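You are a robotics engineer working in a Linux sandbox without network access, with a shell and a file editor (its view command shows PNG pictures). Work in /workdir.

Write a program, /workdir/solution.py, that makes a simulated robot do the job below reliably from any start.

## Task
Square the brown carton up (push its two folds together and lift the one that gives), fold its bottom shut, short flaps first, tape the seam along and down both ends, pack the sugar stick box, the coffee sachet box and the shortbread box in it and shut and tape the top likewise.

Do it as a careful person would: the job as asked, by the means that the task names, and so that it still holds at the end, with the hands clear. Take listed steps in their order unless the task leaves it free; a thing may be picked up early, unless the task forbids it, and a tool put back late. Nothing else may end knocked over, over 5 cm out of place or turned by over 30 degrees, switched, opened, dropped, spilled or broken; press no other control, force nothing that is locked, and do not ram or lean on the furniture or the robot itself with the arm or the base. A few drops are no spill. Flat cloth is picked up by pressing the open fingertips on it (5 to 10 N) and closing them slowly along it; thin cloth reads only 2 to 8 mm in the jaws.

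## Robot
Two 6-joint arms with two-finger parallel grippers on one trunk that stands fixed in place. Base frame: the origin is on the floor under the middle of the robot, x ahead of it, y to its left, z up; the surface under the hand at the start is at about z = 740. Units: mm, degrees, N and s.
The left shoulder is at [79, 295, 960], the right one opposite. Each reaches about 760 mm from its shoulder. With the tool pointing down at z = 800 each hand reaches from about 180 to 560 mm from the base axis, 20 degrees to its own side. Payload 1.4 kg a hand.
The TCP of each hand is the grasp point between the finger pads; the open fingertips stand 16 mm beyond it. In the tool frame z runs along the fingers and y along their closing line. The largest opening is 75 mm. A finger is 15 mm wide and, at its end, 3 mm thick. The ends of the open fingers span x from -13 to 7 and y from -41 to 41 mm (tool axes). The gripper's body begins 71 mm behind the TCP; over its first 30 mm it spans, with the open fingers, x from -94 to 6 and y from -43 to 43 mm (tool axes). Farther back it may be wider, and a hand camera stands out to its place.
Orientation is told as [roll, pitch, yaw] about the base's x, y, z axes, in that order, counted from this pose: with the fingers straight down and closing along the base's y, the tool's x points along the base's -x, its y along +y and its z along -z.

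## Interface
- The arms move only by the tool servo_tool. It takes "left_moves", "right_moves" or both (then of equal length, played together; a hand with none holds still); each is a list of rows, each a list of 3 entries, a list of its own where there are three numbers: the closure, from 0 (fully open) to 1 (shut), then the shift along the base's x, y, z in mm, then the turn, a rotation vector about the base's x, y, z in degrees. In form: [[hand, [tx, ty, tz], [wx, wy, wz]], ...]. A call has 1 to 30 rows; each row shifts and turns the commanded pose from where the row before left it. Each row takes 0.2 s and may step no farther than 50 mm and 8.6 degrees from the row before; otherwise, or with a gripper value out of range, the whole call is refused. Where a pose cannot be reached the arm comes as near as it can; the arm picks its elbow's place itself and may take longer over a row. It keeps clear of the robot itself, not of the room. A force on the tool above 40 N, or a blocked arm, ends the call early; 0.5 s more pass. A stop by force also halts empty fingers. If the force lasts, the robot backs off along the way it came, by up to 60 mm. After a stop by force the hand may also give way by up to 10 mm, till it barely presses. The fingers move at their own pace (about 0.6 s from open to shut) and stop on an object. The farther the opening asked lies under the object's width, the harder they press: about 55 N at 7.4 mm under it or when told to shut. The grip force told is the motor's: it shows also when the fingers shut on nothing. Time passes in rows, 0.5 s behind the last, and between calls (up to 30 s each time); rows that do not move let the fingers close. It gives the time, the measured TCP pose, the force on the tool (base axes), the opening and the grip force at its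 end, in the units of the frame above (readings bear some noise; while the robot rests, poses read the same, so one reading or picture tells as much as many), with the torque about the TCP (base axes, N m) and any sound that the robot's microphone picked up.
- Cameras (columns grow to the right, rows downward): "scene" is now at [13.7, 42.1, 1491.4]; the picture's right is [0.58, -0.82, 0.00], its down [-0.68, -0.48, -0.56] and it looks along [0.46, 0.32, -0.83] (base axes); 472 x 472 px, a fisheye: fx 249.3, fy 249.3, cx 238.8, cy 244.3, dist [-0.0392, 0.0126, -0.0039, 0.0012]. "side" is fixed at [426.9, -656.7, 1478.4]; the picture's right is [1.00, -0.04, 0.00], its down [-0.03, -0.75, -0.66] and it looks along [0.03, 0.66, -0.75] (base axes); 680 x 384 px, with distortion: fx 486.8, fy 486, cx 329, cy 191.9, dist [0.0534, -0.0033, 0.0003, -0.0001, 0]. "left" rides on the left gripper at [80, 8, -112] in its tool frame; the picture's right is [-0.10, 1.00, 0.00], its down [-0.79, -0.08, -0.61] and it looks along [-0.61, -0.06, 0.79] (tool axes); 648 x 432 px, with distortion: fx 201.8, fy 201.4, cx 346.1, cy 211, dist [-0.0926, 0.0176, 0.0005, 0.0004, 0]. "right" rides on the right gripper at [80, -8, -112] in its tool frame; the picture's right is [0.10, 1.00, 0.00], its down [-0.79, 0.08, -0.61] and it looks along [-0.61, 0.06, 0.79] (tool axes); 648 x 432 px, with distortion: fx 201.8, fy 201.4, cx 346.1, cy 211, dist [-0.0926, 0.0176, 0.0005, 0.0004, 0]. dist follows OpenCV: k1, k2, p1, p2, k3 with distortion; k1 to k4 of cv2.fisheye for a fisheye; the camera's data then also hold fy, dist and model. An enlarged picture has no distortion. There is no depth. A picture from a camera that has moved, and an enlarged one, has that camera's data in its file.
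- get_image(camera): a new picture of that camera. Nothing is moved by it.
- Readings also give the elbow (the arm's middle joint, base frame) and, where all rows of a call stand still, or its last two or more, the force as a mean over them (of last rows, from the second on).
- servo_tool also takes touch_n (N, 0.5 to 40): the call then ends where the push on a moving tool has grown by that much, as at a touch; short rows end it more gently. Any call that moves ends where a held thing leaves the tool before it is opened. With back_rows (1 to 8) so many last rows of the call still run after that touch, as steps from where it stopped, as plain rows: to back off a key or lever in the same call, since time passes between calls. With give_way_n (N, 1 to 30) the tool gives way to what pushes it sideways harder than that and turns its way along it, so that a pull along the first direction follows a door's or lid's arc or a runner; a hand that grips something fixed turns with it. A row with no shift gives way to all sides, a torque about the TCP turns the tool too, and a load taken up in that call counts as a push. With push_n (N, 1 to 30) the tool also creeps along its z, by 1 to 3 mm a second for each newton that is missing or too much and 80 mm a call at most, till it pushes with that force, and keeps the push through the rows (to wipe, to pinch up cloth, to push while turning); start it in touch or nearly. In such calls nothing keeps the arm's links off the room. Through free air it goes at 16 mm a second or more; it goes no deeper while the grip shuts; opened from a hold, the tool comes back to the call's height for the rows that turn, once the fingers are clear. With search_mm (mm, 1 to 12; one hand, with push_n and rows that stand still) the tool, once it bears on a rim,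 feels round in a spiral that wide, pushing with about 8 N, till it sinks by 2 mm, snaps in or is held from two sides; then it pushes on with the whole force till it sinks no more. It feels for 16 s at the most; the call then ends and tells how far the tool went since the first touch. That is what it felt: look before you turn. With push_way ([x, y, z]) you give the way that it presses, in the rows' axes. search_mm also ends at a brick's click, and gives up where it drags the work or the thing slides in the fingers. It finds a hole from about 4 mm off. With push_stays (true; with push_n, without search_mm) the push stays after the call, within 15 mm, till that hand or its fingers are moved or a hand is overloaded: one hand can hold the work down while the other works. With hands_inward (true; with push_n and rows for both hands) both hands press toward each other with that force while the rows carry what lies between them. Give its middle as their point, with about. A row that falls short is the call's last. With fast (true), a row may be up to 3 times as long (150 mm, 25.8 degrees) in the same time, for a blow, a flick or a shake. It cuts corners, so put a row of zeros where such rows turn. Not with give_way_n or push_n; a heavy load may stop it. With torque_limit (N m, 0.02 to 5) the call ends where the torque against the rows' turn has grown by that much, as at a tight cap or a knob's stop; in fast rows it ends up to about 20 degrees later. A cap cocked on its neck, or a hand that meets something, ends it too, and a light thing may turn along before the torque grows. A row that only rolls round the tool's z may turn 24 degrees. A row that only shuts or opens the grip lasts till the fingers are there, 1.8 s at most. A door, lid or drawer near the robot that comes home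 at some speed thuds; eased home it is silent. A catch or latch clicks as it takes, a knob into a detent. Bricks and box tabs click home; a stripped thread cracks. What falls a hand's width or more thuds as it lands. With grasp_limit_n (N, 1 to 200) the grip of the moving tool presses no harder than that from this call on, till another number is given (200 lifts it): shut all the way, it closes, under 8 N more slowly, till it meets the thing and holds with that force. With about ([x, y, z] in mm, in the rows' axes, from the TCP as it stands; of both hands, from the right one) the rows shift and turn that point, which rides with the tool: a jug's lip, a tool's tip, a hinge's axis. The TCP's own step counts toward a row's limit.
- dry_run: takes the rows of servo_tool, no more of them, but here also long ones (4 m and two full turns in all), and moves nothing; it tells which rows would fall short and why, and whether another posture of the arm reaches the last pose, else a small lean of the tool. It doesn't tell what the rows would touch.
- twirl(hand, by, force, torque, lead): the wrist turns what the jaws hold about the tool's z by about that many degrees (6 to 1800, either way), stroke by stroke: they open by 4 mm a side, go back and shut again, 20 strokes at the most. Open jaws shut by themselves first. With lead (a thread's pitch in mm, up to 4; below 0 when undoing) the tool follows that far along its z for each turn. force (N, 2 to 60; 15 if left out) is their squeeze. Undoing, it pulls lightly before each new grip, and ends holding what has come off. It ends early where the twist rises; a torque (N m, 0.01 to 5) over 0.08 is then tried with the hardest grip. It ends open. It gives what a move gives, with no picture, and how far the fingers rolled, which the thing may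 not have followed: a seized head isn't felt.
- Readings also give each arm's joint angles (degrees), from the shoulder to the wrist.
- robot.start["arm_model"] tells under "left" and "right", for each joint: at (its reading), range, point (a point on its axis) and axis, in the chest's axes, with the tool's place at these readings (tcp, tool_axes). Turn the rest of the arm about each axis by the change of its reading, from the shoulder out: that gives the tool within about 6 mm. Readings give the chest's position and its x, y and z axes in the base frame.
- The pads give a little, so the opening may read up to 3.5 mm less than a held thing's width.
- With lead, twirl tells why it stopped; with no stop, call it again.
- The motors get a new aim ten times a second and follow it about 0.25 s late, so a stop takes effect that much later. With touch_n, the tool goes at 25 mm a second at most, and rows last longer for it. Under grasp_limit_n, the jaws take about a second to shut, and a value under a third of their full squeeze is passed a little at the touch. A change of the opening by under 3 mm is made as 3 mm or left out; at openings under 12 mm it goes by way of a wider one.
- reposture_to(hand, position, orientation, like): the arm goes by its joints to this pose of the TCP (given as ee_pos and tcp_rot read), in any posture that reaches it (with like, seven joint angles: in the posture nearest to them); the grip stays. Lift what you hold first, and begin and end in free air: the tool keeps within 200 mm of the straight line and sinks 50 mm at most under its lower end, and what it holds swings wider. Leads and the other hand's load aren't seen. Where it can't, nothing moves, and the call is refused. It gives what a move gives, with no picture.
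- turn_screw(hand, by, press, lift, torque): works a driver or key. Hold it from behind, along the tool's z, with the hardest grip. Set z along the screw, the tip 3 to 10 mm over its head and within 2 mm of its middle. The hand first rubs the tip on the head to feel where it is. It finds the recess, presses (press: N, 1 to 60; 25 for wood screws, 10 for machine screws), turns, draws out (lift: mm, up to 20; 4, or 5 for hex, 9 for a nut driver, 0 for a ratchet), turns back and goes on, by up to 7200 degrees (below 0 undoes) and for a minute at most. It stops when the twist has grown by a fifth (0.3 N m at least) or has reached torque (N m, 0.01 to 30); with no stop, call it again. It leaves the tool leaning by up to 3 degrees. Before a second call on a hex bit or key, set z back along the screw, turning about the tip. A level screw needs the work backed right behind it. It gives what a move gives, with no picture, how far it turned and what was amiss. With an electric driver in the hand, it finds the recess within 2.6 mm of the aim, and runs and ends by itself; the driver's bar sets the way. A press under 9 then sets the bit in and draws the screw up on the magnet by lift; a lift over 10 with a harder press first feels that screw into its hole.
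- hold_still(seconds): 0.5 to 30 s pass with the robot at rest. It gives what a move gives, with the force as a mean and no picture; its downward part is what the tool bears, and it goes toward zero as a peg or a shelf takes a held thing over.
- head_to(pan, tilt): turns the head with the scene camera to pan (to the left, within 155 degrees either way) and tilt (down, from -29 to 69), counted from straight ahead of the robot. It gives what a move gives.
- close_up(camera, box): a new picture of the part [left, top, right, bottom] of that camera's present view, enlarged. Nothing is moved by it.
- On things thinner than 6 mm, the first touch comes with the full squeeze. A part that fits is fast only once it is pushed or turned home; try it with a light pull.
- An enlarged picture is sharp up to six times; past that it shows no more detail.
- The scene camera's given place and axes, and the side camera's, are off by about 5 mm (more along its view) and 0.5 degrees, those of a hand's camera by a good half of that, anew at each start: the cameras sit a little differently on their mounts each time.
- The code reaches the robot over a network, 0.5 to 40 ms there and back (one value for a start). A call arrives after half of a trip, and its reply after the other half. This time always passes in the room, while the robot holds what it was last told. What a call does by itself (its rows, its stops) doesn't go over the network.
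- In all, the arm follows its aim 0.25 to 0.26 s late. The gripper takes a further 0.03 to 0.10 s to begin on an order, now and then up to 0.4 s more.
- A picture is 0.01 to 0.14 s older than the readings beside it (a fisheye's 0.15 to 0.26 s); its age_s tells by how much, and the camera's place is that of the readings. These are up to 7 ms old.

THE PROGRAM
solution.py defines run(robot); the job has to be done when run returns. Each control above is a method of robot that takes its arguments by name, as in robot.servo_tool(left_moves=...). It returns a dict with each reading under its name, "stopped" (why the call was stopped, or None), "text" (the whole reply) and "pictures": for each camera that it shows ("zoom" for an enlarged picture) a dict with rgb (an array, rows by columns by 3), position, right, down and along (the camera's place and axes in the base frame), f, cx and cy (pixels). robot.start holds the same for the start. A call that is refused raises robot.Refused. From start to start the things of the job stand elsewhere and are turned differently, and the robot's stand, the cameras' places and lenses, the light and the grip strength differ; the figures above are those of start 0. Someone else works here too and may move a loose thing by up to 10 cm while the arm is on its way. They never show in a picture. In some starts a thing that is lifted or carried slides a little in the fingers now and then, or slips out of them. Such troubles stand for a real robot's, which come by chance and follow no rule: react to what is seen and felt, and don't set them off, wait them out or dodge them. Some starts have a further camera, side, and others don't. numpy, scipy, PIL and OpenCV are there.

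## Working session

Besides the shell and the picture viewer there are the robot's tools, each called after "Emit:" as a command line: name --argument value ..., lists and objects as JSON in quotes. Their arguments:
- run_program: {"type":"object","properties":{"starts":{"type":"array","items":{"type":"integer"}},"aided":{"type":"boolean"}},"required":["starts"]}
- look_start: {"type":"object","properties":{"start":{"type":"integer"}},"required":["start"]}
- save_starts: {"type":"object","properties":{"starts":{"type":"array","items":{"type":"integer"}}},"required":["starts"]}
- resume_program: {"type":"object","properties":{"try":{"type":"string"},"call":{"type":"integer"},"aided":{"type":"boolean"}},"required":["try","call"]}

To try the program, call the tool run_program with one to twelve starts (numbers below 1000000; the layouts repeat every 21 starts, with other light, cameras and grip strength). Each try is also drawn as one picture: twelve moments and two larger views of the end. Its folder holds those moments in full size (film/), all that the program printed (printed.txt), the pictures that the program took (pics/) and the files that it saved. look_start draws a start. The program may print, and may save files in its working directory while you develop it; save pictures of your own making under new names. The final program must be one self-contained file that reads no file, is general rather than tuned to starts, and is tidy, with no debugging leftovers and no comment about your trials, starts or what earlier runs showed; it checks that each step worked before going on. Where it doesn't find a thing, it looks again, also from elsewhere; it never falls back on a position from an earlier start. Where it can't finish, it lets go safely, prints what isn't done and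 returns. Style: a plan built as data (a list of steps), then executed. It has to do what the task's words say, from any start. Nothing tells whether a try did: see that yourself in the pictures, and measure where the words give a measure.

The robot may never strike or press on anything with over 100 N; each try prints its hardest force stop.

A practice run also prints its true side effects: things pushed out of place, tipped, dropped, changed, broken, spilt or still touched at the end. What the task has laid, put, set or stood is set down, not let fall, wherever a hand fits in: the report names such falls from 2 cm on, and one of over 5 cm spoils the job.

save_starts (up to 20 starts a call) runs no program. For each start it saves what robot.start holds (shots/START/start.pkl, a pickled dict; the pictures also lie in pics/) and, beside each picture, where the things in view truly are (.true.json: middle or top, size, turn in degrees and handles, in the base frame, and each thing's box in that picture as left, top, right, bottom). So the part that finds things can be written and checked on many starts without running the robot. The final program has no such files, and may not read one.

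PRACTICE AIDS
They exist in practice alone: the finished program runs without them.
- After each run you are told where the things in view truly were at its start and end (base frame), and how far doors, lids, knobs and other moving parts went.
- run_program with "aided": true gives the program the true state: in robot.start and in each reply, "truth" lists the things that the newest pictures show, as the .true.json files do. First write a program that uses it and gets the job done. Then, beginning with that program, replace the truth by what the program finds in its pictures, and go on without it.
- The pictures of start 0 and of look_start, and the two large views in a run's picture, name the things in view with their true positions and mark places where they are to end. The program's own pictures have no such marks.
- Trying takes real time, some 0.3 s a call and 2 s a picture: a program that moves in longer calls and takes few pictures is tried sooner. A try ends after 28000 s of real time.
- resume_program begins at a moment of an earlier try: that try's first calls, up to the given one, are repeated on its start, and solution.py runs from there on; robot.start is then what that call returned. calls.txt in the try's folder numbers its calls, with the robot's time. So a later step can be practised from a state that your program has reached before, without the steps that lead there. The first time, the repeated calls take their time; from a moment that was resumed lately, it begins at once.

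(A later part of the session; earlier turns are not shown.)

```bash
cd /workdir && cat src/d_eyes.py
```

```text
# ---------------------------------------------------------------- seeing

# log(red / green) and log(green / blue) of each material, less those of the table's wood
COLOURS = {'wood': (0, 0), 'card': (.08, .09), 'grey': (-.12, -.23), 'blue': (-.5, -.62), 'green': (-.55, .13),
           'red': (.65, -.13), 'orange': (.27, .52)}
GOODS_COLOURS = dict(zip(GOODS, ('blue', 'red', 'green')))
WHOLE_TABLE = on_table(530, -70, 0, (620, 1250, 10))
GOODS_SIDE = on_table(520, 150, 0, (660, 900, 60))
SHELF_EDGES = (-76.0, 164.0), 432.0, 857.0


def climb(score, start, steps, rounds=200):
    """The parameters near a start at which a score is highest, and that score."""
    simplex = np.asarray(start, float) + np.r_[np.zeros((1, len(steps))), np.diag(steps)]
    best = minimize(lambda p: -score(p), start, method='Nelder-Mead',
                    options=dict(initial_simplex=simplex, xatol=.25, fatol=np.inf, maxfev=rounds))
    return best.x, -best.fun


@dataclass
class Room:
    front: float
    left: float
    fixtures: list


class View:
    """An enlarged picture of the head camera, and the material that each of its pixels shows."""

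    def __init__(self, picture, mount, wood=None, balls=()):
        self.given = picture['position'], np.c_[picture['right'], picture['down'], picture['along']]
        self.middle, self.focal = np.array([picture['cx'], picture['cy']]), picture['f']
        red, green, blue = cv2.split(np.log(cv2.GaussianBlur(picture['rgb'].astype(np.float32), (0, 0), 1.1) + 3))
        self.light, self.tone = green, np.dstack([red - green, green - blue])
        self.wood, self.balls = wood, balls
        self.remount(mount)

    def remount(self, mount):
        """Allow for the camera's shift and turn on its mount."""
        position, axes = self.given
        self.position, self.axes = position + axes @ mount[:3], axes @ turned(mount[3:])

    def pixels(self, points):
        local = (points - self.position) @ self.axes
        return self.middle + self.focal * local[..., :2] / local[..., 2:]

    def at_height(self, pixels, z):
        rays = np.insert((pixels - self.middle) / self.focal, 2, 1, -1) @ self.axes.T
        return self.position + rays * (z - self.position[2]) / rays[..., 2:]

    def sample(self, image, points):
        return cv2.remap(image.astype(np.float32), self.pixels(points).astype(np.float32), None, cv2.INTER_LINEAR)

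    def cover(self, solids):
        """The pixels that convex solids, each given by its corners, take up."""
        mask = np.zeros(self.light.shape, np.uint8)
        for solid in solids:
            cv2.fillConvexPoly(mask, cv2.convexHull((self.pixels(solid) * 16).astype(np.int32)), 1, shift=4)
        return mask

    @cached_property
    def material(self):
        return np.argmin([((self.tone - self.wood[:2] - colour) ** 2).sum(2) for colour in COLOURS.values()], 0)

    def shows(self, *materials):
        return np.isin(self.material, [list(COLOURS).index(name) for name in materials])

    def dark(self):
        return self.shows('grey', 'wood') & (self.light < self.wood[2] - .55)

    def paper(self):
        """The pixels that show white paper and the drawings on it."""
        white = self.shows('grey') & (self.light > self.wood[2] - .1) & ~self.hidden
        return cv2.morphologyEx(np.uint8(white), cv2.MORPH_CLOSE, np.ones((int(self.focal / 14) | 1,) * 2)) > 0

    @cached_property
    def hidden(self):
        """The pixels that show the robot's arms."""
        near = np.zeros(self.light.shape, np.uint8)
        for ball in self.balls:
            depth = (ball[:3] - self.position) @ self.axes[:, 2]
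            if depth > 100:
                cv2.circle(near, self.pixels(ball[:3]).astype(int), int(1.25 * (ball[3] + 12) * self.focal / depth), 1, -1)
        return cv2.dilate(near & (self.shows('grey') | self.dark()), np.ones((5, 5))) > 0

    def cardness(self):
        """From -1 on wood to 1 on card, which is a little redder for its yellowness."""
        redness = np.clip((self.tone - self.wood[:2]) @ [1, -.45] / .019 - 1, -1, 1)
        redness = np.where(self.light < self.wood[2] - .6, np.maximum(redness, 0), redness)
        return np.select([self.hidden, self.shows('grey'), self.shows('wood', 'card') & ~self.paper()], [0, -1, redness], 0)

    def colouring(self, *materials):
        """1 on these materials and the print on them, 0 on grey and on the arms, and -1 elsewhere."""
        colour = np.array(COLOURS[materials[0]])
        faint = self.shows('wood', 'card', 'orange') & ((self.tone - self.wood[:2]) @ colour > .3 * colour @ colour)
        mask = cv2.morphologyEx(np.uint8(self.shows(*materials) | faint), cv2.MORPH_CLOSE, np.ones((7, 7)))
        return np.select([mask > 0, self.shows('grey') | self.hidden], [1.0, 0], -1)

    def total(self, evidence, solids):
        mask = self.cover(solids)
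        return cv2.mean(evidence, mask)[0] * cv2.countNonZero(mask)

    def patches(self, mask, z, most=3):
        """The middles and headings, at a height, of the largest patches of a mask that lie over the table."""
        mask = cv2.morphologyEx(mask.astype(np.uint8), cv2.MORPH_CLOSE, np.ones((3, 3)))
        outlines = cv2.findContours(cv2.morphologyEx(mask, cv2.MORPH_OPEN, np.ones((5, 5))), cv2.RETR_EXTERNAL, cv2.CHAIN_APPROX_NONE)[0]
        found = []
        for outline in sorted(outlines, key=cv2.contourArea, reverse=True):
            middle, sides, angle = cv2.minAreaRect(self.at_height(outline[:, 0], z)[:, :2].astype(np.float32))
            if WHOLE_TABLE.distance(np.array([*middle, TABLE])) < 60:
                found.append([*middle, angle + 90 * (sides[0] < sides[1])])
        return found[:most]

    def fit(self, evidence, outline, starts, steps, guess=None):
        """The parameters at which an outline covers the most evidence, and that evidence; None if it is too little.

        A guess stands as long as the picture shows nothing against it."""
        stake = 0 if guess is None else .006 * self.cover(outline(guess)).sum()

        def score(parameters):
            stray = 0 if guess is None else min(np.linalg.norm(np.subtract(parameters, guess) / steps), 6)
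            return self.total(evidence, outline(parameters)) - stake * stray

        tries = [climb(score, start, 2 * np.array(steps), 20 * len(steps)) for start in starts + [guess] if start is not None]
        if not tries:
            return None, 0
        best, total = climb(score, max(tries, key=lambda found: found[1])[0], steps)
        area = self.cover(outline(best)).sum()
        if total > .15 * area:
            return best, total
        if guess is not None and self.total(1.0 * self.hidden, outline(guess)) > .5 * area and score(guess) > -.05 * area:
            return guess, 0
        return None, 0


class Eyes:
    """Finds things by laying their outlines over the head camera's pictures."""

    def __init__(self, body):
        self.body, self.mount = body, np.zeros(6)
        self.wide = self.wood = None

    def face(self, pan):
        self.body.call('head_to', pan=pan, tilt=52)
        self.wide = self.body.call('get_image', camera='scene')['pictures']['scene']

    def look(self, points):
        """An enlarged picture that takes in some points."""
        wide = self.wide
        local = (points - wide['position']) @ np.c_[wide['right'], wide['down'], wide['along']]
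        flat = local[:, :2] / local[:, 2:]
        corners = (flat.min(0) + flat.max(0)) / 2 + np.array([[-1], [1]]) * max(np.ptp(flat, axis=0).max() / 2, .17)
        off = np.linalg.norm(corners, axis=1, keepdims=True)
        box = np.clip([wide['cx'], wide['cy']] + wide['f'] * corners * np.arctan(off) / off, 0, len(wide['rgb']) - 1)
        picture = self.body.call('close_up', camera='scene', box=box.astype(int).ravel().tolist())['pictures']['zoom']
        return View(picture, self.mount, self.wood, self.body.balls())

    def learn_wood(self):
        """Take the table's colour, which all other colours are told against."""
        patch = on_table(500, 200, 0, (260, 460, 1)).points()
        view = self.look(patch)
        inside = view.cover([patch]) > 0
        self.wood = np.r_[np.median(view.tone[inside], 0), np.median(view.light[inside])]

    def calibrate(self):
        """Find how the camera sits on its mount from the edges of the robot's own shelf."""
        (rear, front), half, top = SHELF_EDGES
        sightings = []
        for side in (-1, 1):
            view = self.look(np.array([[x, y * side, top] for x in (rear - 30, front + 30) for y in (80, half + 30)]))
            lengthwise, crosswise = np.outer(np.arange(90, half - 25, 6), side * Y), np.outer(np.arange(rear + 20, front - 15, 3), X)
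            for outward, reach, places in ((X, front, lengthwise), (-X, -rear, lengthwise), (side * Y, half, crosswise)):
                lines = places[:, None] + top * Z + (reach + np.arange(-34, 34, .5))[:, None] * outward
                rise = cv2.GaussianBlur(np.gradient(view.sample(view.light + 2 * view.tone[..., 1], lines), axis=1), (5, 3), 0)
                rise = cv2.GaussianBlur(rise, (0, 1), 3)
                peaks = (rise > .022) & (rise == cv2.dilate(rise, np.ones((1, 9))))
                rows, at = np.arange(len(lines)), peaks.argmax(1)
                plain = at > 10
                sightings.append((view, outward, reach, view.pixels(lines[rows, at][plain])))

        def misfit(mount):
            errors = [mount / [5, 5, 8, .5, .5, .5]]
            for view, outward, reach, pixels in sightings:
                view.remount(mount)
                errors.append((view.at_height(pixels, top) @ outward - reach) / 2)
            return np.concatenate(errors)

        rough = least_squares(misfit, self.mount, loss='soft_l1').x
        self.mount = least_squares(misfit, rough, loss='cauchy', f_scale=.5).x

    def room(self):
        """The table's front and left edges, and the leaflet that stands on it."""
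        view = self.look(on_table(560, 50, 0, (760, 1200, 10)).points())

        def extent(start, way, along):
            grid = start + np.arange(0, 300, 4)[:, None, None] * way + along[None]
            wooden = view.shows('wood', 'card') & (view.light > self.wood[2] - .3)
            return start + 4 * way * np.argmax(np.r_[view.sample(wooden, grid).mean(1) < .3, True])

        front = extent(np.array([420, 0, TABLE]), -X, np.outer(np.arange(-400, 400, 10), Y))[0]
        left = extent(np.array([front, 330, TABLE]), Y, np.outer(np.arange(40, 300, 5), X))[1]
        xs, ys = np.arange(560, 900, 10), np.arange(-550, 400, 10)
        white = view.sample(view.paper(), np.stack(np.broadcast_arrays(xs[:, None], ys[None], TABLE), -1)) > .5
        hits = np.argwhere(cv2.morphologyEx(white.astype(np.uint8), cv2.MORPH_OPEN, np.ones((1, 25))))
        if not len(hits):
            return Room(front, left, [])
        hits = hits[hits[:, 0] < hits[0, 0] + 12]
        near, low, high = xs[hits[0, 0]], ys[hits[:, 1].min()], ys[hits[:, 1].max()]
        return Room(front, left, [on_table(near + 70, (low + high) / 2, 0, (150, high - low + 20, 210))])

    def carton(self, guess, anywhere):
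        """The carton, which is flat if there is no guess. An open one may have been tipped over or stood up."""
        view = self.look((WHOLE_TABLE if anywhere else on_table(guess.x, guess.y, 0, (480, 480, 180))).points())
        evidence, tape, found = view.cardness(), 1.0 * view.shows('orange'), []
        kinds = [guess, *guess.tumbled()] if guess else [Carton(0, 0, -90, 90, 2)]
        for kind in kinds:
            in_sight = not kind.tip or not view.total(1.0 * view.hidden, [panel.points() for panel in kind.panels()])
            names = ['x', 'y', 'yaw'] + ['corner'] * (kind.corner > 30 and not kind.floored and not kind.flaps['front'] and in_sight)

            def posed(parameters):
                return replace(kind, **dict(zip(names, map(float, parameters))))

            patches = view.patches(evidence > 0, kind.centre[2], 1)
            if kind.corner < 30:
                starts = [[x, y, wrapped(yaw + 90, 180) - 90] for x, y, yaw in patches]
            else:
                starts = [[x, y, kind.yaw + turn, 90][:len(names)] for x, y, _ in patches for turn in (0, -35, 35)]
            best, total = view.fit(evidence, lambda p: [panel.points() for panel in posed(p).panels()], starts,
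                                   (6, 6, 3, 4)[:len(names)], [getattr(kind, name) for name in names] if kind is guess else None)
            if best is not None:
                found.append((total + 10 * view.total(tape, posed(best).tape()), posed(best)))
        return max(found, key=lambda option: option[0])[1] if found else None

    def bare_seam(self, carton):
        """How much of the seam, along the top and down the left end, shows no tape."""
        view = self.look(on_table(carton.x, carton.y, carton.yaw, (LENGTH + 40, WIDTH + 40, 2 * (carton.centre[2] - TABLE) + 50)).points())
        spots = [(u, 0) for u in range(-110, 111, 10)] + [(-LENGTH / 2 - BOARD, -down) for down in range(10, 51, 10)]

        def redness(offsets):
            return np.median(view.sample(view.tone[..., 0], np.array([[carton.on_top(u, n, t) for n in offsets] for u, t in spots])), 1)

        print('   tint', (100 * (redness(range(-10, 11, 2)) - redness((-60, -55, -50, 50, 55, 60)))).round())
        return 10 * int((redness(range(-10, 11, 2)) < redness((-60, -55, -50, 50, 55, 60)) + .06).sum())

    def shows_inside(self, carton, name):
        """Whether a box is to be seen through the open top of the carton."""
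        mouth = Box(carton.at(t=LONG_HINGE + FLAP), carton.axes, np.array([LENGTH, WIDTH, 0]) * .9).points()
        view = self.look(np.r_[mouth, mouth - 100 * Z])
        area = view.cover([on_table(carton.x, carton.y, carton.yaw, (*GOODS[name][:2], 0)).points()]).sum()
        print('   inside', name, round(view.total(1.0 * view.shows(GOODS_COLOURS[name]), [mouth]) / area, 2))
        return view.total(1.0 * view.shows(GOODS_COLOURS[name]), [mouth]) > .15 * area

    def goods(self, guesses, anywhere):
        """The named boxes, lying on the table, if all of them are found."""
        view = self.look(GOODS_SIDE.points() if anywhere else
                         np.concatenate([on_table(*box.centre[:2], 0, (340, 340, 40)).points() for box in guesses.values()]))
        goods, side = {}, view.cover([GOODS_SIDE.points()])
        for name, guess in guesses.items():
            evidence, size = view.colouring(GOODS_COLOURS[name]) * side, GOODS[name]
            best, _ = view.fit(evidence, lambda p: [on_table(*p, size).points()], view.patches(evidence > 0, TABLE + size[2] / 2),
                               (3, 3, 4), guess and place_of(guess))
            if best is None:
                return None
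            goods[name] = on_table(*best, size)
        return goods

    def gun(self, guess, anywhere):
        """The gun, lying on the table."""
        view = self.look((WHOLE_TABLE if anywhere else on_table(*guess.centre[:2], 0, (440, 440, 50))).points())
        evidence = view.colouring('red', 'orange')

        def outline(parameters):
            gun = on_table(*parameters, GUN_SIZE)
            return gun_outline(gun.centre, gun.axes)

        starts = [[*(np.array([x, y, 0]) - rot(Z, yaw) @ GUN_ROLL)[:2], yaw]
                  for x, y, _ in view.patches(view.shows('orange'), TABLE + GUN_SIZE[2] / 2) for yaw in range(-180, 180, 20)]
        starts.sort(key=lambda start: -view.total(evidence, outline(start)))
        best, _ = view.fit(evidence, outline, starts[:3], (4, 4, 4), guess and place_of(guess))
        return None if best is None else on_table(*best, GUN_SIZE)

    def roller(self, hand, point, axes, height):
        """The place of the held gun's roller, known to be at a height, and the gun's axes."""
        view = self.look(np.array([point - 80 * Z, hand.p + 50 * Z]))
        stroke = np.zeros((201, 201), np.uint8)
        half = np.subtract(*view.pixels(np.array([point, point + 40 * Z]))).astype(int)
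        cv2.line(stroke, 100 - half, 100 + half, 1)
        # closing along the gun bridges the gleam on the tape
        framed = np.pad(view.colouring('red', 'orange'), 100, constant_values=-1)
        evidence = cv2.morphologyEx(framed, cv2.MORPH_CLOSE, stroke)[100:-100, 100:-100]

        def posed(p):
            return np.array([p[0], p[1], height]), turned(p[2:]) @ axes

        def outline(p):
            place, turned_axes = posed(p)
            return gun_outline(place - turned_axes @ GUN_ROLLER, turned_axes)

        def score(p):
            place, turned_axes = posed(p)
            stray = (place + turned_axes @ (GUN_GRIP - GUN_ROLLER) - hand.p) @ turned_axes / [10, 4, 8]
            return view.total(evidence, outline(p)) - 40 * (stray @ stray + ((p[2:] / [5, 5, 2]) ** 2).sum())

        best = np.r_[point[:2], 0, 0, 0]
        for step in (8, 4, 2):
            best, total = climb(score, best, step * np.array([1, 1, .4, .4, .4]), 300)
        return posed(best) if total > .25 * view.cover(outline(best)).sum() else None
```

```bash
cd /workdir && sed -n 1,470p src/e_job.py
```

```text
# ---------------------------------------------------------------- the job

def close_to(pose, other, distance=10.0, angle=5.0):
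    return np.linalg.norm(pose.p - other.p) < distance and np.linalg.norm(turn_between(pose.R, other.R)) < angle


def wedge(carton, pitch, lean):
    """Fingers coming down from over the carton's left end, closing across it."""
    return rot(carton.a, pitch) @ rot(carton.n, -lean) @ pointing(-Z, -carton.a)


def on_left_flap(carton, angle, force=0.0, gap=0.0):
    radius, pitch, lean, swing = lookup(angle, [(30, 69, 16, 38, 16), (60, 65, 14, 38, 12), (90, 62, 8, 35, 5), (120, 64, 2, 30, 0), (150, 70, 0, 26, 0)])
    return pressing(carton.flap('left'), angle, radius, 0 * Z, rot(Z, swing) @ wedge(carton, pitch, lean), force, gap, 0.75)


def on_right_flap(carton, angle, force=0.0, gap=0.0):
    direction, tilt, roll = lookup(angle, [(10, 78, 26, -62), (98, 100, 18, -75)])
    return pressing(carton.flap('right'), angle, 62, 46 * carton.n, tilted(carton.yaw + direction, tilt, roll), force, gap)


def on_front_flap(carton, angle, force=0.0, gap=0.0):
    return pressing(carton.flap('front'), angle, np.interp(angle, (30, 90), (66, 58)), 60 * carton.a, tilted(carton.yaw + 115, 42), force, gap)


def on_back_flap(carton, angle, force=0.0, gap=0.0):
    """Parted jaws, the farther finger on the back flap and the nearer one over the front flap."""
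    flap, spot = carton.flap('back'), np.array([0, 26, 14.0])
    point = flap.hinge - 75 * carton.a + 61 * flap.along(angle) + (4 + gap) * flap.outward(angle)
    return placed(point, wedge(carton, -8, 44), spot, PARTED).pushing(-flap.outward(angle) * force * 72 / 61, spot)


def over_both_flaps(carton, pitch=0.0):
    return placed(carton.on_top(-75, 0, 6), wedge(carton, pitch, 42), grip=PARTED)


def by_long_flap(carton, side, angle=0.0):
    return pinching(carton.flap(side), angle, -103 * carton.a, 68 * carton.a, 65)


def by_handle(carton, angle=0.0):
    """The grasp on the back flap by which the open carton is held and carried."""
    return pinching(carton.flap('back'), angle, -30 * carton.a, 55 * carton.a, 66)


def by_right_flap(carton, angle=0.0):
    return pinching(carton.flap('right'), angle, 0 * Z, 35 * carton.n)


def box_grasp(box, way, lean):
    """Jaws across a box, the fingers leaning along it, one way or the other."""
    along = way * box.axes[:, 0]
    R = rot(np.cross(Z, along), -lean) @ pointing(-Z, -along)
    return Pose(box.centre + (box.size[2] / 2 - 8) * Z - 8 * along, R, OPEN)


def dragging(arm, point, force=0 * Z):
    """One fingertip of the parted jaws on top of a thing, the arm stretched as need be."""
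    R, spot = tilted(heading(point - arm.base), 25, -55 * arm.sign), TIP + [0, 17 * arm.sign, 0]
    return arm.eased(placed(point, R, spot, 0.6), spot, 12).pushing(force, spot)


def towing(box, way, direction):
    """The path of a fingertip that tows a box by one end. It swings round gently, as a pull across the box would tip it."""
    axis = heading(way * box.axes[:, 0])
    swing = np.clip(wrapped(direction - axis), -45, 45)
    points = [box.centre + box.axes @ [way * (box.size[0] / 2 - 26), -way * swing / 5, box.size[2] / 2]]
    for _ in range(10):
        swing = np.clip(wrapped(direction - axis), -45, 45)
        points.append(points[-1] + 20 * toward(axis + swing))
        axis += swing / 4
    return points


# where the carton stands to be folded and packed, where to be taped, and where it lies to be stood up
FOLDING_PLACE, TAPING_PLACE, LYING_PLACE = Carton(440, -80, -42), Carton(440, -80, -35), Carton(466, -77, -45, 90)
# how far the roller lies across the seam from where the joints tell, by the gun's lean
WRIST_GIVE = [(-22, -8), (12, 0), (35, 3), (54, 9)]
FACING = -8
BRACE = 0.85
PACKING_LEAN = 22
LEANS = (PACKING_LEAN, 30, 42, 6)
# where each box goes: across the carton, how far the hand leans off the wall, and on which other box
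PACKING = {'sugar stick box': (37, 8, None), 'coffee sachet box': (-33, -7, None), 'shortbread box': (-30, -4, 'coffee sachet box')}


class Job:
    def __init__(self, robot):
        self.body = Body(robot)
        self.left, self.right = self.body.arms
        self.go, self.move = self.body.go, self.body.move
        self.eyes = Eyes(self.body)
        self.room = self.carton = self.gun = self.gun_home = self.gun_hold = self.gun_in_hand = self.box_in_hand = None
        self.goods, self.packed, self.strokes = {}, {}, 0
        self.offset = self.trim = 0 * Z

    # ------------------------------------------------------------ looking and getting there

    def obstacles(self):
        things = [self.gun, *self.goods.values(), *(self.room.fixtures if self.room else [])]
        return [box for box in things if box is not None] + (self.carton.panels() if self.carton else [])

    def travel(self, arm, goal):
        self.body.travel(arm, goal, self.obstacles())

    def park(self, *arms):
        for arm in arms or self.body.arms:
            goal = Pose(np.array([260, -520.0 * arm.sign, 980]), tilted(-25 * arm.sign, 25), OPEN)
            if not close_to(arm.pose, goal):
                self.travel(arm, goal)

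    def gripping(self, arm):
        return arm.aim.grip == SHUT and self.body.opening(arm) > 1.2

    def idle(self, arm):
        return not arm.pose.wrench.any() and not self.gripping(arm)

    def search(self, what, see, known):
        """What a look finds. Failing that, look all over the table and from elsewhere, idle hands out of the way."""
        thing = see(not known)
        for pan in (FACING, FACING + 25, FACING - 25):
            if thing is not None:
                return thing
            for arm in filter(self.idle, self.body.arms):
                self.park(arm)
            self.eyes.face(pan)
            thing = see(True)
            if pan != FACING:
                self.eyes.face(FACING)
        if thing is None:
            raise Trouble(f'the {what} is not to be seen')
        return thing

    def see_carton(self):
        self.carton = self.search('carton', partial(self.eyes.carton, self.carton), self.carton)
        return self.carton

    def see_gun(self):
        self.gun = self.search('tape gun', partial(self.eyes.gun, self.gun), self.gun)
        return self.gun

    def see_goods(self):
        guesses = {name: self.goods.get(name) for name in GOODS if name not in self.packed}
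        self.goods = self.search(' or '.join(guesses), partial(self.eyes.goods, guesses), all(guesses.values()))
        return self.goods

    def approach(self, see, poses):
        """Bring hands to their poses by a thing, and follow it if it has been moved meanwhile."""
        for _ in range(5):
            thing = see()
            behind = {arm: pose for arm, pose in poses(thing).items() if not close_to(arm.pose, pose, 15, 7)}
            if not behind:
                return thing
            for arm, pose in behind.items():
                self.travel(arm, pose)
        raise Trouble('the thing does not stay in its place')

    def rise(self, arm):
        """Lift a hand that is in or by the carton straight up over its flaps."""
        if self.carton and np.linalg.norm((arm.pose.p - self.carton.centre)[:2]) < 170:
            self.go(arm, arm.eased(arm.pose.shifted(max(0, self.carton.centre[2] + 175 - arm.pose.p[2]) * Z)))

    def let_go(self):
        """Put down what the hands hold, and take them clear."""
        for arm in self.body.arms[::-1]:
            pose, push = self.body.measured(arm).gripping(arm.aim.grip), arm.pose.wrench[:3]
            if self.body.opening(arm) < 12:
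                arm.unload()
            with suppress(Trouble):
                if len(arm.load):
                    self.go(arm, arm.bearing(pose), arm.bearing(arm.eased(pose.shifted(70 * Z))))
                elif self.gripping(arm):
                    self.go(arm, pose, *[pose.gripping(HALF)] * 2, arm.eased(pose.gripping(HALF).backed(70)))
                else:
                    self.go(arm, pose, arm.eased(pose.shifted(-70 * unit(push)) if push.any() else pose.backed(70)))
                self.rise(arm)
            if len(arm.load):
                with suppress(Trouble):
                    self.rest_gun() if arm is self.right else self.put_box(*self.box_in_hand)
        for arm in self.body.arms:
            with suppress(Trouble):
                self.park(arm)

    def together(self, stages, **options):
        """Lead both hands through stages, each of which has a pose for either."""
        self.move({arm: [stage[arm] for stage in stages] for arm in self.body.arms}, **options)

    def settle(self, arm, pose):
        """Correct the aim until the hand has really got to a pose; gives the correction."""
        shift = np.zeros(3)
        for _ in range(3):
            self.go(arm, pose.shifted(shift), step=12)
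            error = pose.p - self.body.measured(arm).p
            if np.linalg.norm(error) < 4:
                break
            if np.linalg.norm(error) > 30:
                raise Trouble(f'the {arm.side} hand is held back')
            shift = shift + error
        return shift

    # ------------------------------------------------------------ holding flaps

    def shut_on_flap(self, arm, *path):
        try:
            self.go(arm, *path, grasp_limit_n=200)
        except Slipped:
            self.go(arm, path[-1], step=10)
        if not 1.2 < self.body.opening(arm) < 6:
            raise Trouble(f'the {arm.side} hand has not got the flap (jaws at {self.body.opening(arm)} mm)')

    def take_flap(self, arm, pose):
        self.go(arm, pose.backed(70).gripping(OPEN), pose.gripping(OPEN))
        self.shut_on_flap(arm, pose.gripping(HALF), pose)

    def leave_flap(self, arm, back=80):
        pose = arm.pose.relaxed().gripping(0.55)
        self.go(arm, arm.pose.relaxed(), pose, pose, pose.backed(back))

    def bend(self, arm, grasp, start, end):
        self.go(arm, *[grasp(angle) for angle in np.linspace(start, end, 6)[1:]], turn=4.5)

    def crease(self, side, start):
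        """Bend the long flap in the left hand so far in, and for so long, that it stays half shut."""
        grasp = partial(by_long_flap, self.carton, side)
        self.bend(self.left, grasp, start, 66)
        self.carton.flaps[side] = 37.0
        self.body.wait(10)
        self.bend(self.left, grasp, 66, 38)
        self.leave_flap(self.left, 75)

    def push_flap(self, arm, touch, start, end, brace=BRACE):
        """Push a flap over as hard as it takes, while the other hand holds the carton against a share of the push."""
        base = self.body.arms[arm is self.left]
        holding, shift, extra = base.pose, 0 * Z, 0.0
        rest = self.body.measured(base).p
        self.go(arm, touch(start, 0, 4), step=8)
        for angle in np.linspace(start, end, round((end - start) / 12) + 1):
            for _ in range(3):
                pose = touch(angle, np.interp(angle - start, (0, 12 + start / 2, 45, 120), (3.5, 8.5, 8.5, 5)) + extra)
                against = holding.pushing(-brace * pose.wrench[:3] * [1, 1, 0], holding.R.T @ (pose.p + pose.R @ TIP - holding.p))
                self.move({arm: [pose.shifted(shift)], base: [against]}, step=10)
                lag = pose.p - self.body.measured(arm).p + self.body.measured(base).p - rest
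                push = unit(pose.wrench[:3])
                behind = lag @ push
                if np.linalg.norm(lag - min(behind, 0) * push) > 35:
                    raise Trouble('the flap is stuck')
                extra = np.clip(extra + behind / 6, -2, 5) if angle > start else 0.0
                shift = 0.8 * shift + 0.5 * (lag - behind * push)
                if behind < 8:
                    break
        self.go(base, holding)
        return shift

    # ------------------------------------------------------------ steps

    def survey(self):
        self.park()
        self.eyes.face(FACING)
        self.eyes.learn_wood()
        self.eyes.calibrate()
        self.room = self.eyes.room()
        self.see_carton()
        self.see_goods()
        self.see_gun()

    def best_grasp(self, box, leans, others):
        """The way and lean at which the left hand takes a box best, or None."""
        left, rated = self.left, []
        for way, lean in ((way, lean) for lean in leans for way in (1, -1)):
            pose = box_grasp(box, way, lean)
            reach = min(left.margin(pose.shifted(height * Z)) for height in (0, 70))
            if reach > 6:
                room = left.clearance([left.joints(pose)], OPEN, others, np.array([[0, 0, 0, 0]]))[0]
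                rated.append((min(reach, 20) + 3 * min(room, 6) - abs(lean - PACKING_LEAN) / 10, room, way, lean))
        return max(rated)[2:] if rated and max(rated)[1] > -6 else None

    def others(self, name):
        return [box for box in self.obstacles() if box is not self.goods[name]]

    def squaring_place(self):
        """The nearest place of the flat carton at which both hands have room to square it up."""
        carton, nearest = self.carton, max(415, self.room.front + 100)
        return replace(carton, x=np.clip(carton.x, nearest, 450),
                       y=np.clip(carton.y, -240, -195), yaw=np.clip(carton.yaw, -80, -76))

    def work_space(self):
        """Boxes that cover the table where the carton is going to be handled, and where goods are to be towed."""
        carton, boxes = self.carton, []
        for box in self.goods.values():
            if self.best_grasp(box, LEANS, []) is None:
                way = heading(self.left.base - box.centre)
                boxes.append(on_table(*(box.centre + 100 * toward(way))[:2], way, (200, 130, 100)))
        if carton.corner < 60:
            place = self.squaring_place()
            stages = [carton.between(place, k) for k in (0, .5, 1)]
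            boxes += [on_table(stage.x, stage.y, stage.yaw, (LENGTH + WIDTH + 20, 290, 100)) for stage in stages]
            boxes.append(on_table(*place.at(-LENGTH)[:2], place.yaw, (90, 110, 100)))
            carton = place.standing_at(place.at(-WIDTH / 2 - 14))
        stages = [carton.between(FOLDING_PLACE, k) for k in (0, .5, 1)]
        return boxes + [on_table(stage.x, stage.y, stage.yaw, (LENGTH + 50, 280, 100)) for stage in stages]

    def well_placed(self, box, others):
        return (min(space.distance(box.points(4)).min() for space in self.work_space()) > 0
                and self.best_grasp(box, [PACKING_LEAN], others) is not None)

    def free_places(self, name):
        """Places for a box where it is out of the way and easy to take, the nearest first."""
        box, others, places = self.goods[name], self.others(name), []
        for x in np.arange(self.room.front + 50, 600, 25):
            for y in np.arange(100, self.room.left - 50, 25):
                for yaw in (0, -45, -90, 45):
                    place = on_table(x, y, yaw, box.size)
                    roomy = on_table(x, y, yaw, box.size + [30, 75, 0]).points(5)
                    corners = place.points()
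                    if (corners[:, 0].min() > self.room.front + 20 and corners[:, 1].max() < self.room.left - 20
                            and all(other.distance(roomy).min() > 0 for other in others)):
                        places.append(place)
        places.sort(key=lambda place: np.linalg.norm(place.centre - box.centre))
        return (place for place in places if self.well_placed(replace(place, size=place.size + [30, 30, 0]), others))

    def take_box(self, name, leans):
        """Lift a box with the left hand, aiming aside if a finger lands on it; gives the lean of the grasp."""
        left = self.left

        def grasp(goods):
            choice = self.best_grasp(goods[name], leans, self.others(name))
            if choice is None:
                raise Trouble(f'the {name} cannot be taken where it is')
            return choice

        goods = self.approach(self.see_goods, lambda goods: {left: box_grasp(goods[name], *grasp(goods)).shifted(70 * Z)})
        box, choice = goods[name], grasp(goods)
        for aside in (0, 10, -10):
            pose = box_grasp(box, *choice).shifted(aside * box.axes[:, 1])
            self.go(left, left.pose.shifted((pose.p - left.pose.p + 45 * Z) * Z), pose.shifted(45 * Z), pose, step=14)
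            if self.body.measured(left).p[2] < pose.p[2] + 12:
                break
        self.go(left, pose.gripping(SHUT), grasp_limit_n=18)
        if abs(self.body.opening(left) + 2 - box.size[1:]).min() > 6:
            self.go(left, pose, pose, pose.shifted(70 * Z))
            raise Trouble(f'the left hand has not got the {name}')
        balls = box.centre + np.outer((-40, 0, 40), box.axes[:, 0])
        left.load = np.c_[(balls - pose.p) @ pose.R, [28] * 3]
        left.weight, left.mass_centre = GOODS_WEIGHT, left.load[1, :3]
        self.box_in_hand = name, self.goods.pop(name), choice[1]
        self.go(left, left.bearing(pose.gripping(SHUT).shifted(70 * Z)), step=15)
        return choice[1]

    def set_box_down(self, pose, nudge=0 * Z):
        left = self.left
        pose = pose.gripping(SHUT)
        above = left.eased(pose.shifted(45 * Z), spare=16)
        shift = self.settle(left, left.bearing(above))
        self.go(left, *[left.bearing(left.eased(pose.shifted(shift + 10 * Z + way))) for way in (0, nudge)],
                left.eased(pose.shifted(shift * [1, 1, 0] + nudge - 3 * Z)), step=8)
        left.unload()
        pose = left.pose.gripping(1 - (self.body.opening(left) + 13) / JAWS)
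        self.go(left, pose, pose, pose, above.gripping(pose.grip), step=12)

    def put_box(self, name, place, lean):
        """Set the box in the left hand down on the table."""
        left, poses = self.left, [box_grasp(place, way, lean) for way in (1, -1)]
        pose = max(poses, key=lambda pose: min(left.margin(pose), left.margin(pose.shifted(70 * Z))))
        self.travel(left, pose.gripping(SHUT).shifted(70 * Z))
        self.set_box_down(pose)
        self.goods[name] = place

    def drag_nearer(self, name):
        """Tow a box that is out of reach toward the left arm by a fingertip on its top."""
        def plan(goods):
            box, others, rated = goods[name], self.others(name), []
            for arm, way, aside in product(self.body.arms, (1, -1), range(-75, 76, 15)):
                points = towing(box, way, heading(self.left.base - box.centre) + aside)
                for count, point in enumerate(points, 1):
                    if (min(arm.margin(dragging(arm, point + height * Z)) for height in (0, 50)) < 6
                            or min(other.distance(point - 20 * Z) for other in others) < 40):
                        break
                    if count > 3:
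                        rated.append((max(np.linalg.norm((point - self.left.base)[:2]), 470) + 2 * count, arm, points[:count]))
            if not rated:
                raise Trouble(f'the {name} is out of reach')
            return min(rated, key=lambda option: option[0])[1:]

        def waiting(goods):
            arm, points = plan(goods)
            return {arm: dragging(arm, points[0] + 50 * Z)}

        arm, points = plan(self.approach(self.see_goods, waiting))
        self.go(arm, dragging(arm, points[0] + 8 * Z), dragging(arm, points[0], -8 * Z), step=9)
        self.go(arm, *[dragging(arm, point, 3 * unit(point - last) - 8 * Z) for last, point in zip(points, points[1:])], step=12)
        self.go(arm, dragging(arm, points[-1]), dragging(arm, points[-1] + 50 * Z))

    def tidy_goods(self):
        """Move the goods that are in the carton's way or out of reach."""
        for _ in range(12):
            goods = self.see_goods()
            astray = [name for name, box in goods.items() if not self.well_placed(box, self.others(name))]
            if not astray:
                return
            astray.sort(key=lambda name: np.linalg.norm(goods[name].centre - self.left.base))
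            handy = [name for name in astray if self.best_grasp(goods[name], LEANS, self.others(name))]
            name, place = next(((name, place) for name in handy for place in self.free_places(name)), (None, None))
            if name:
                self.put_box(name, place, self.take_box(name, LEANS))
            elif handy == astray:
                raise Trouble(f'there is no room for the {astray[0]}')
            else:
                self.drag_nearer(next(name for name in astray if name not in handy))
            self.park()
        raise Trouble('the goods are not ready')

    def put_in(self, name):
        """Set a box down at the right end of the carton, clear of the left flap; gives the height at which its top then lies over the floor."""
        left, (across, roll, under) = self.left, PACKING[name]
        self.take_box(name, [PACKING_LEAN])
        carton, size, floor = self.see_carton(), GOODS[name], self.packed.get(under, 0)
        top = floor + size[1] + size[2] - self.body.opening(left) - 2

        def over(u, n, t, roll=0.0):
            return left.eased(Pose(carton.at(u, n, t), rot(carton.a, roll) @ wedge(carton, 0, PACKING_LEAN)), spare=12)

        depth = -SHORT_HINGE + BOARD / 2 + floor + size[2] - 8 + abs(roll) * .45
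        entry = [over(5, 0, 195), over(15, 0, 140), over(30, 0, 100), over(36, across * .5, depth + 65, roll * .5)]
        self.travel(left, entry[0])
        self.go(left, *map(left.bearing, entry[1:]), step=14)
        self.set_box_down(over(38, across, depth, roll), 14 * carton.a)
        self.go(left, *[pose.gripping(left.pose.grip) for pose in entry[:0:-1]], over(5, 0, 175).gripping(left.pose.grip), step=16)
        self.park()
        return top

    def pack(self, name):
        top = GOODS[name][2]
        for _ in range(3):
            if self.eyes.shows_inside(self.see_carton(), name):
                self.packed[name] = top
                self.goods.pop(name, None)
                return
            self.tidy_goods()
            top = self.put_in(name)
        raise Trouble(f'the {name} is not in the carton')

    def slide_carton(self):
        """Slide the flat carton to its place under a fingertip of each hand."""
        def fingers(carton, height=0.0, press=0.0, goal=None):
            poses = {}
            for arm in self.body.arms:
                point = carton.at(120 * arm.sign) * [1, 1, 0]
                pull = 0 * Z if goal is None else goal.at(120 * arm.sign) * [1, 1, 0] - point
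                poses[arm] = dragging(arm, point + (TABLE + 11 + height) * Z, 4.5 * pull / max(np.linalg.norm(pull), 10) - press * Z)
            return poses

        for _ in range(4):
            if self.see_carton().near(self.squaring_place(), 16, 4):
                return
            carton = self.approach(self.see_carton, lambda carton: fingers(carton, 40))
            place = self.squaring_place()
            beyond = carton.between(place, 2)
            self.together([fingers(carton, 8), fingers(carton, 0, 8)], step=9)
            self.together([fingers(carton.between(place, k), 0, 8, beyond) for k in np.linspace(0, 1, 6)], step=10)
            self.together([fingers(place, 0, 8), fingers(place), fingers(place, 40)], step=12)
            self.carton = place
        raise Trouble('the carton does not come to its place')

    def square_up(self):
        """Push the two folds together, lift the one that gives, and crease the tube well past square."""
        left, right = self.left, self.right

        def hands(carton):
```

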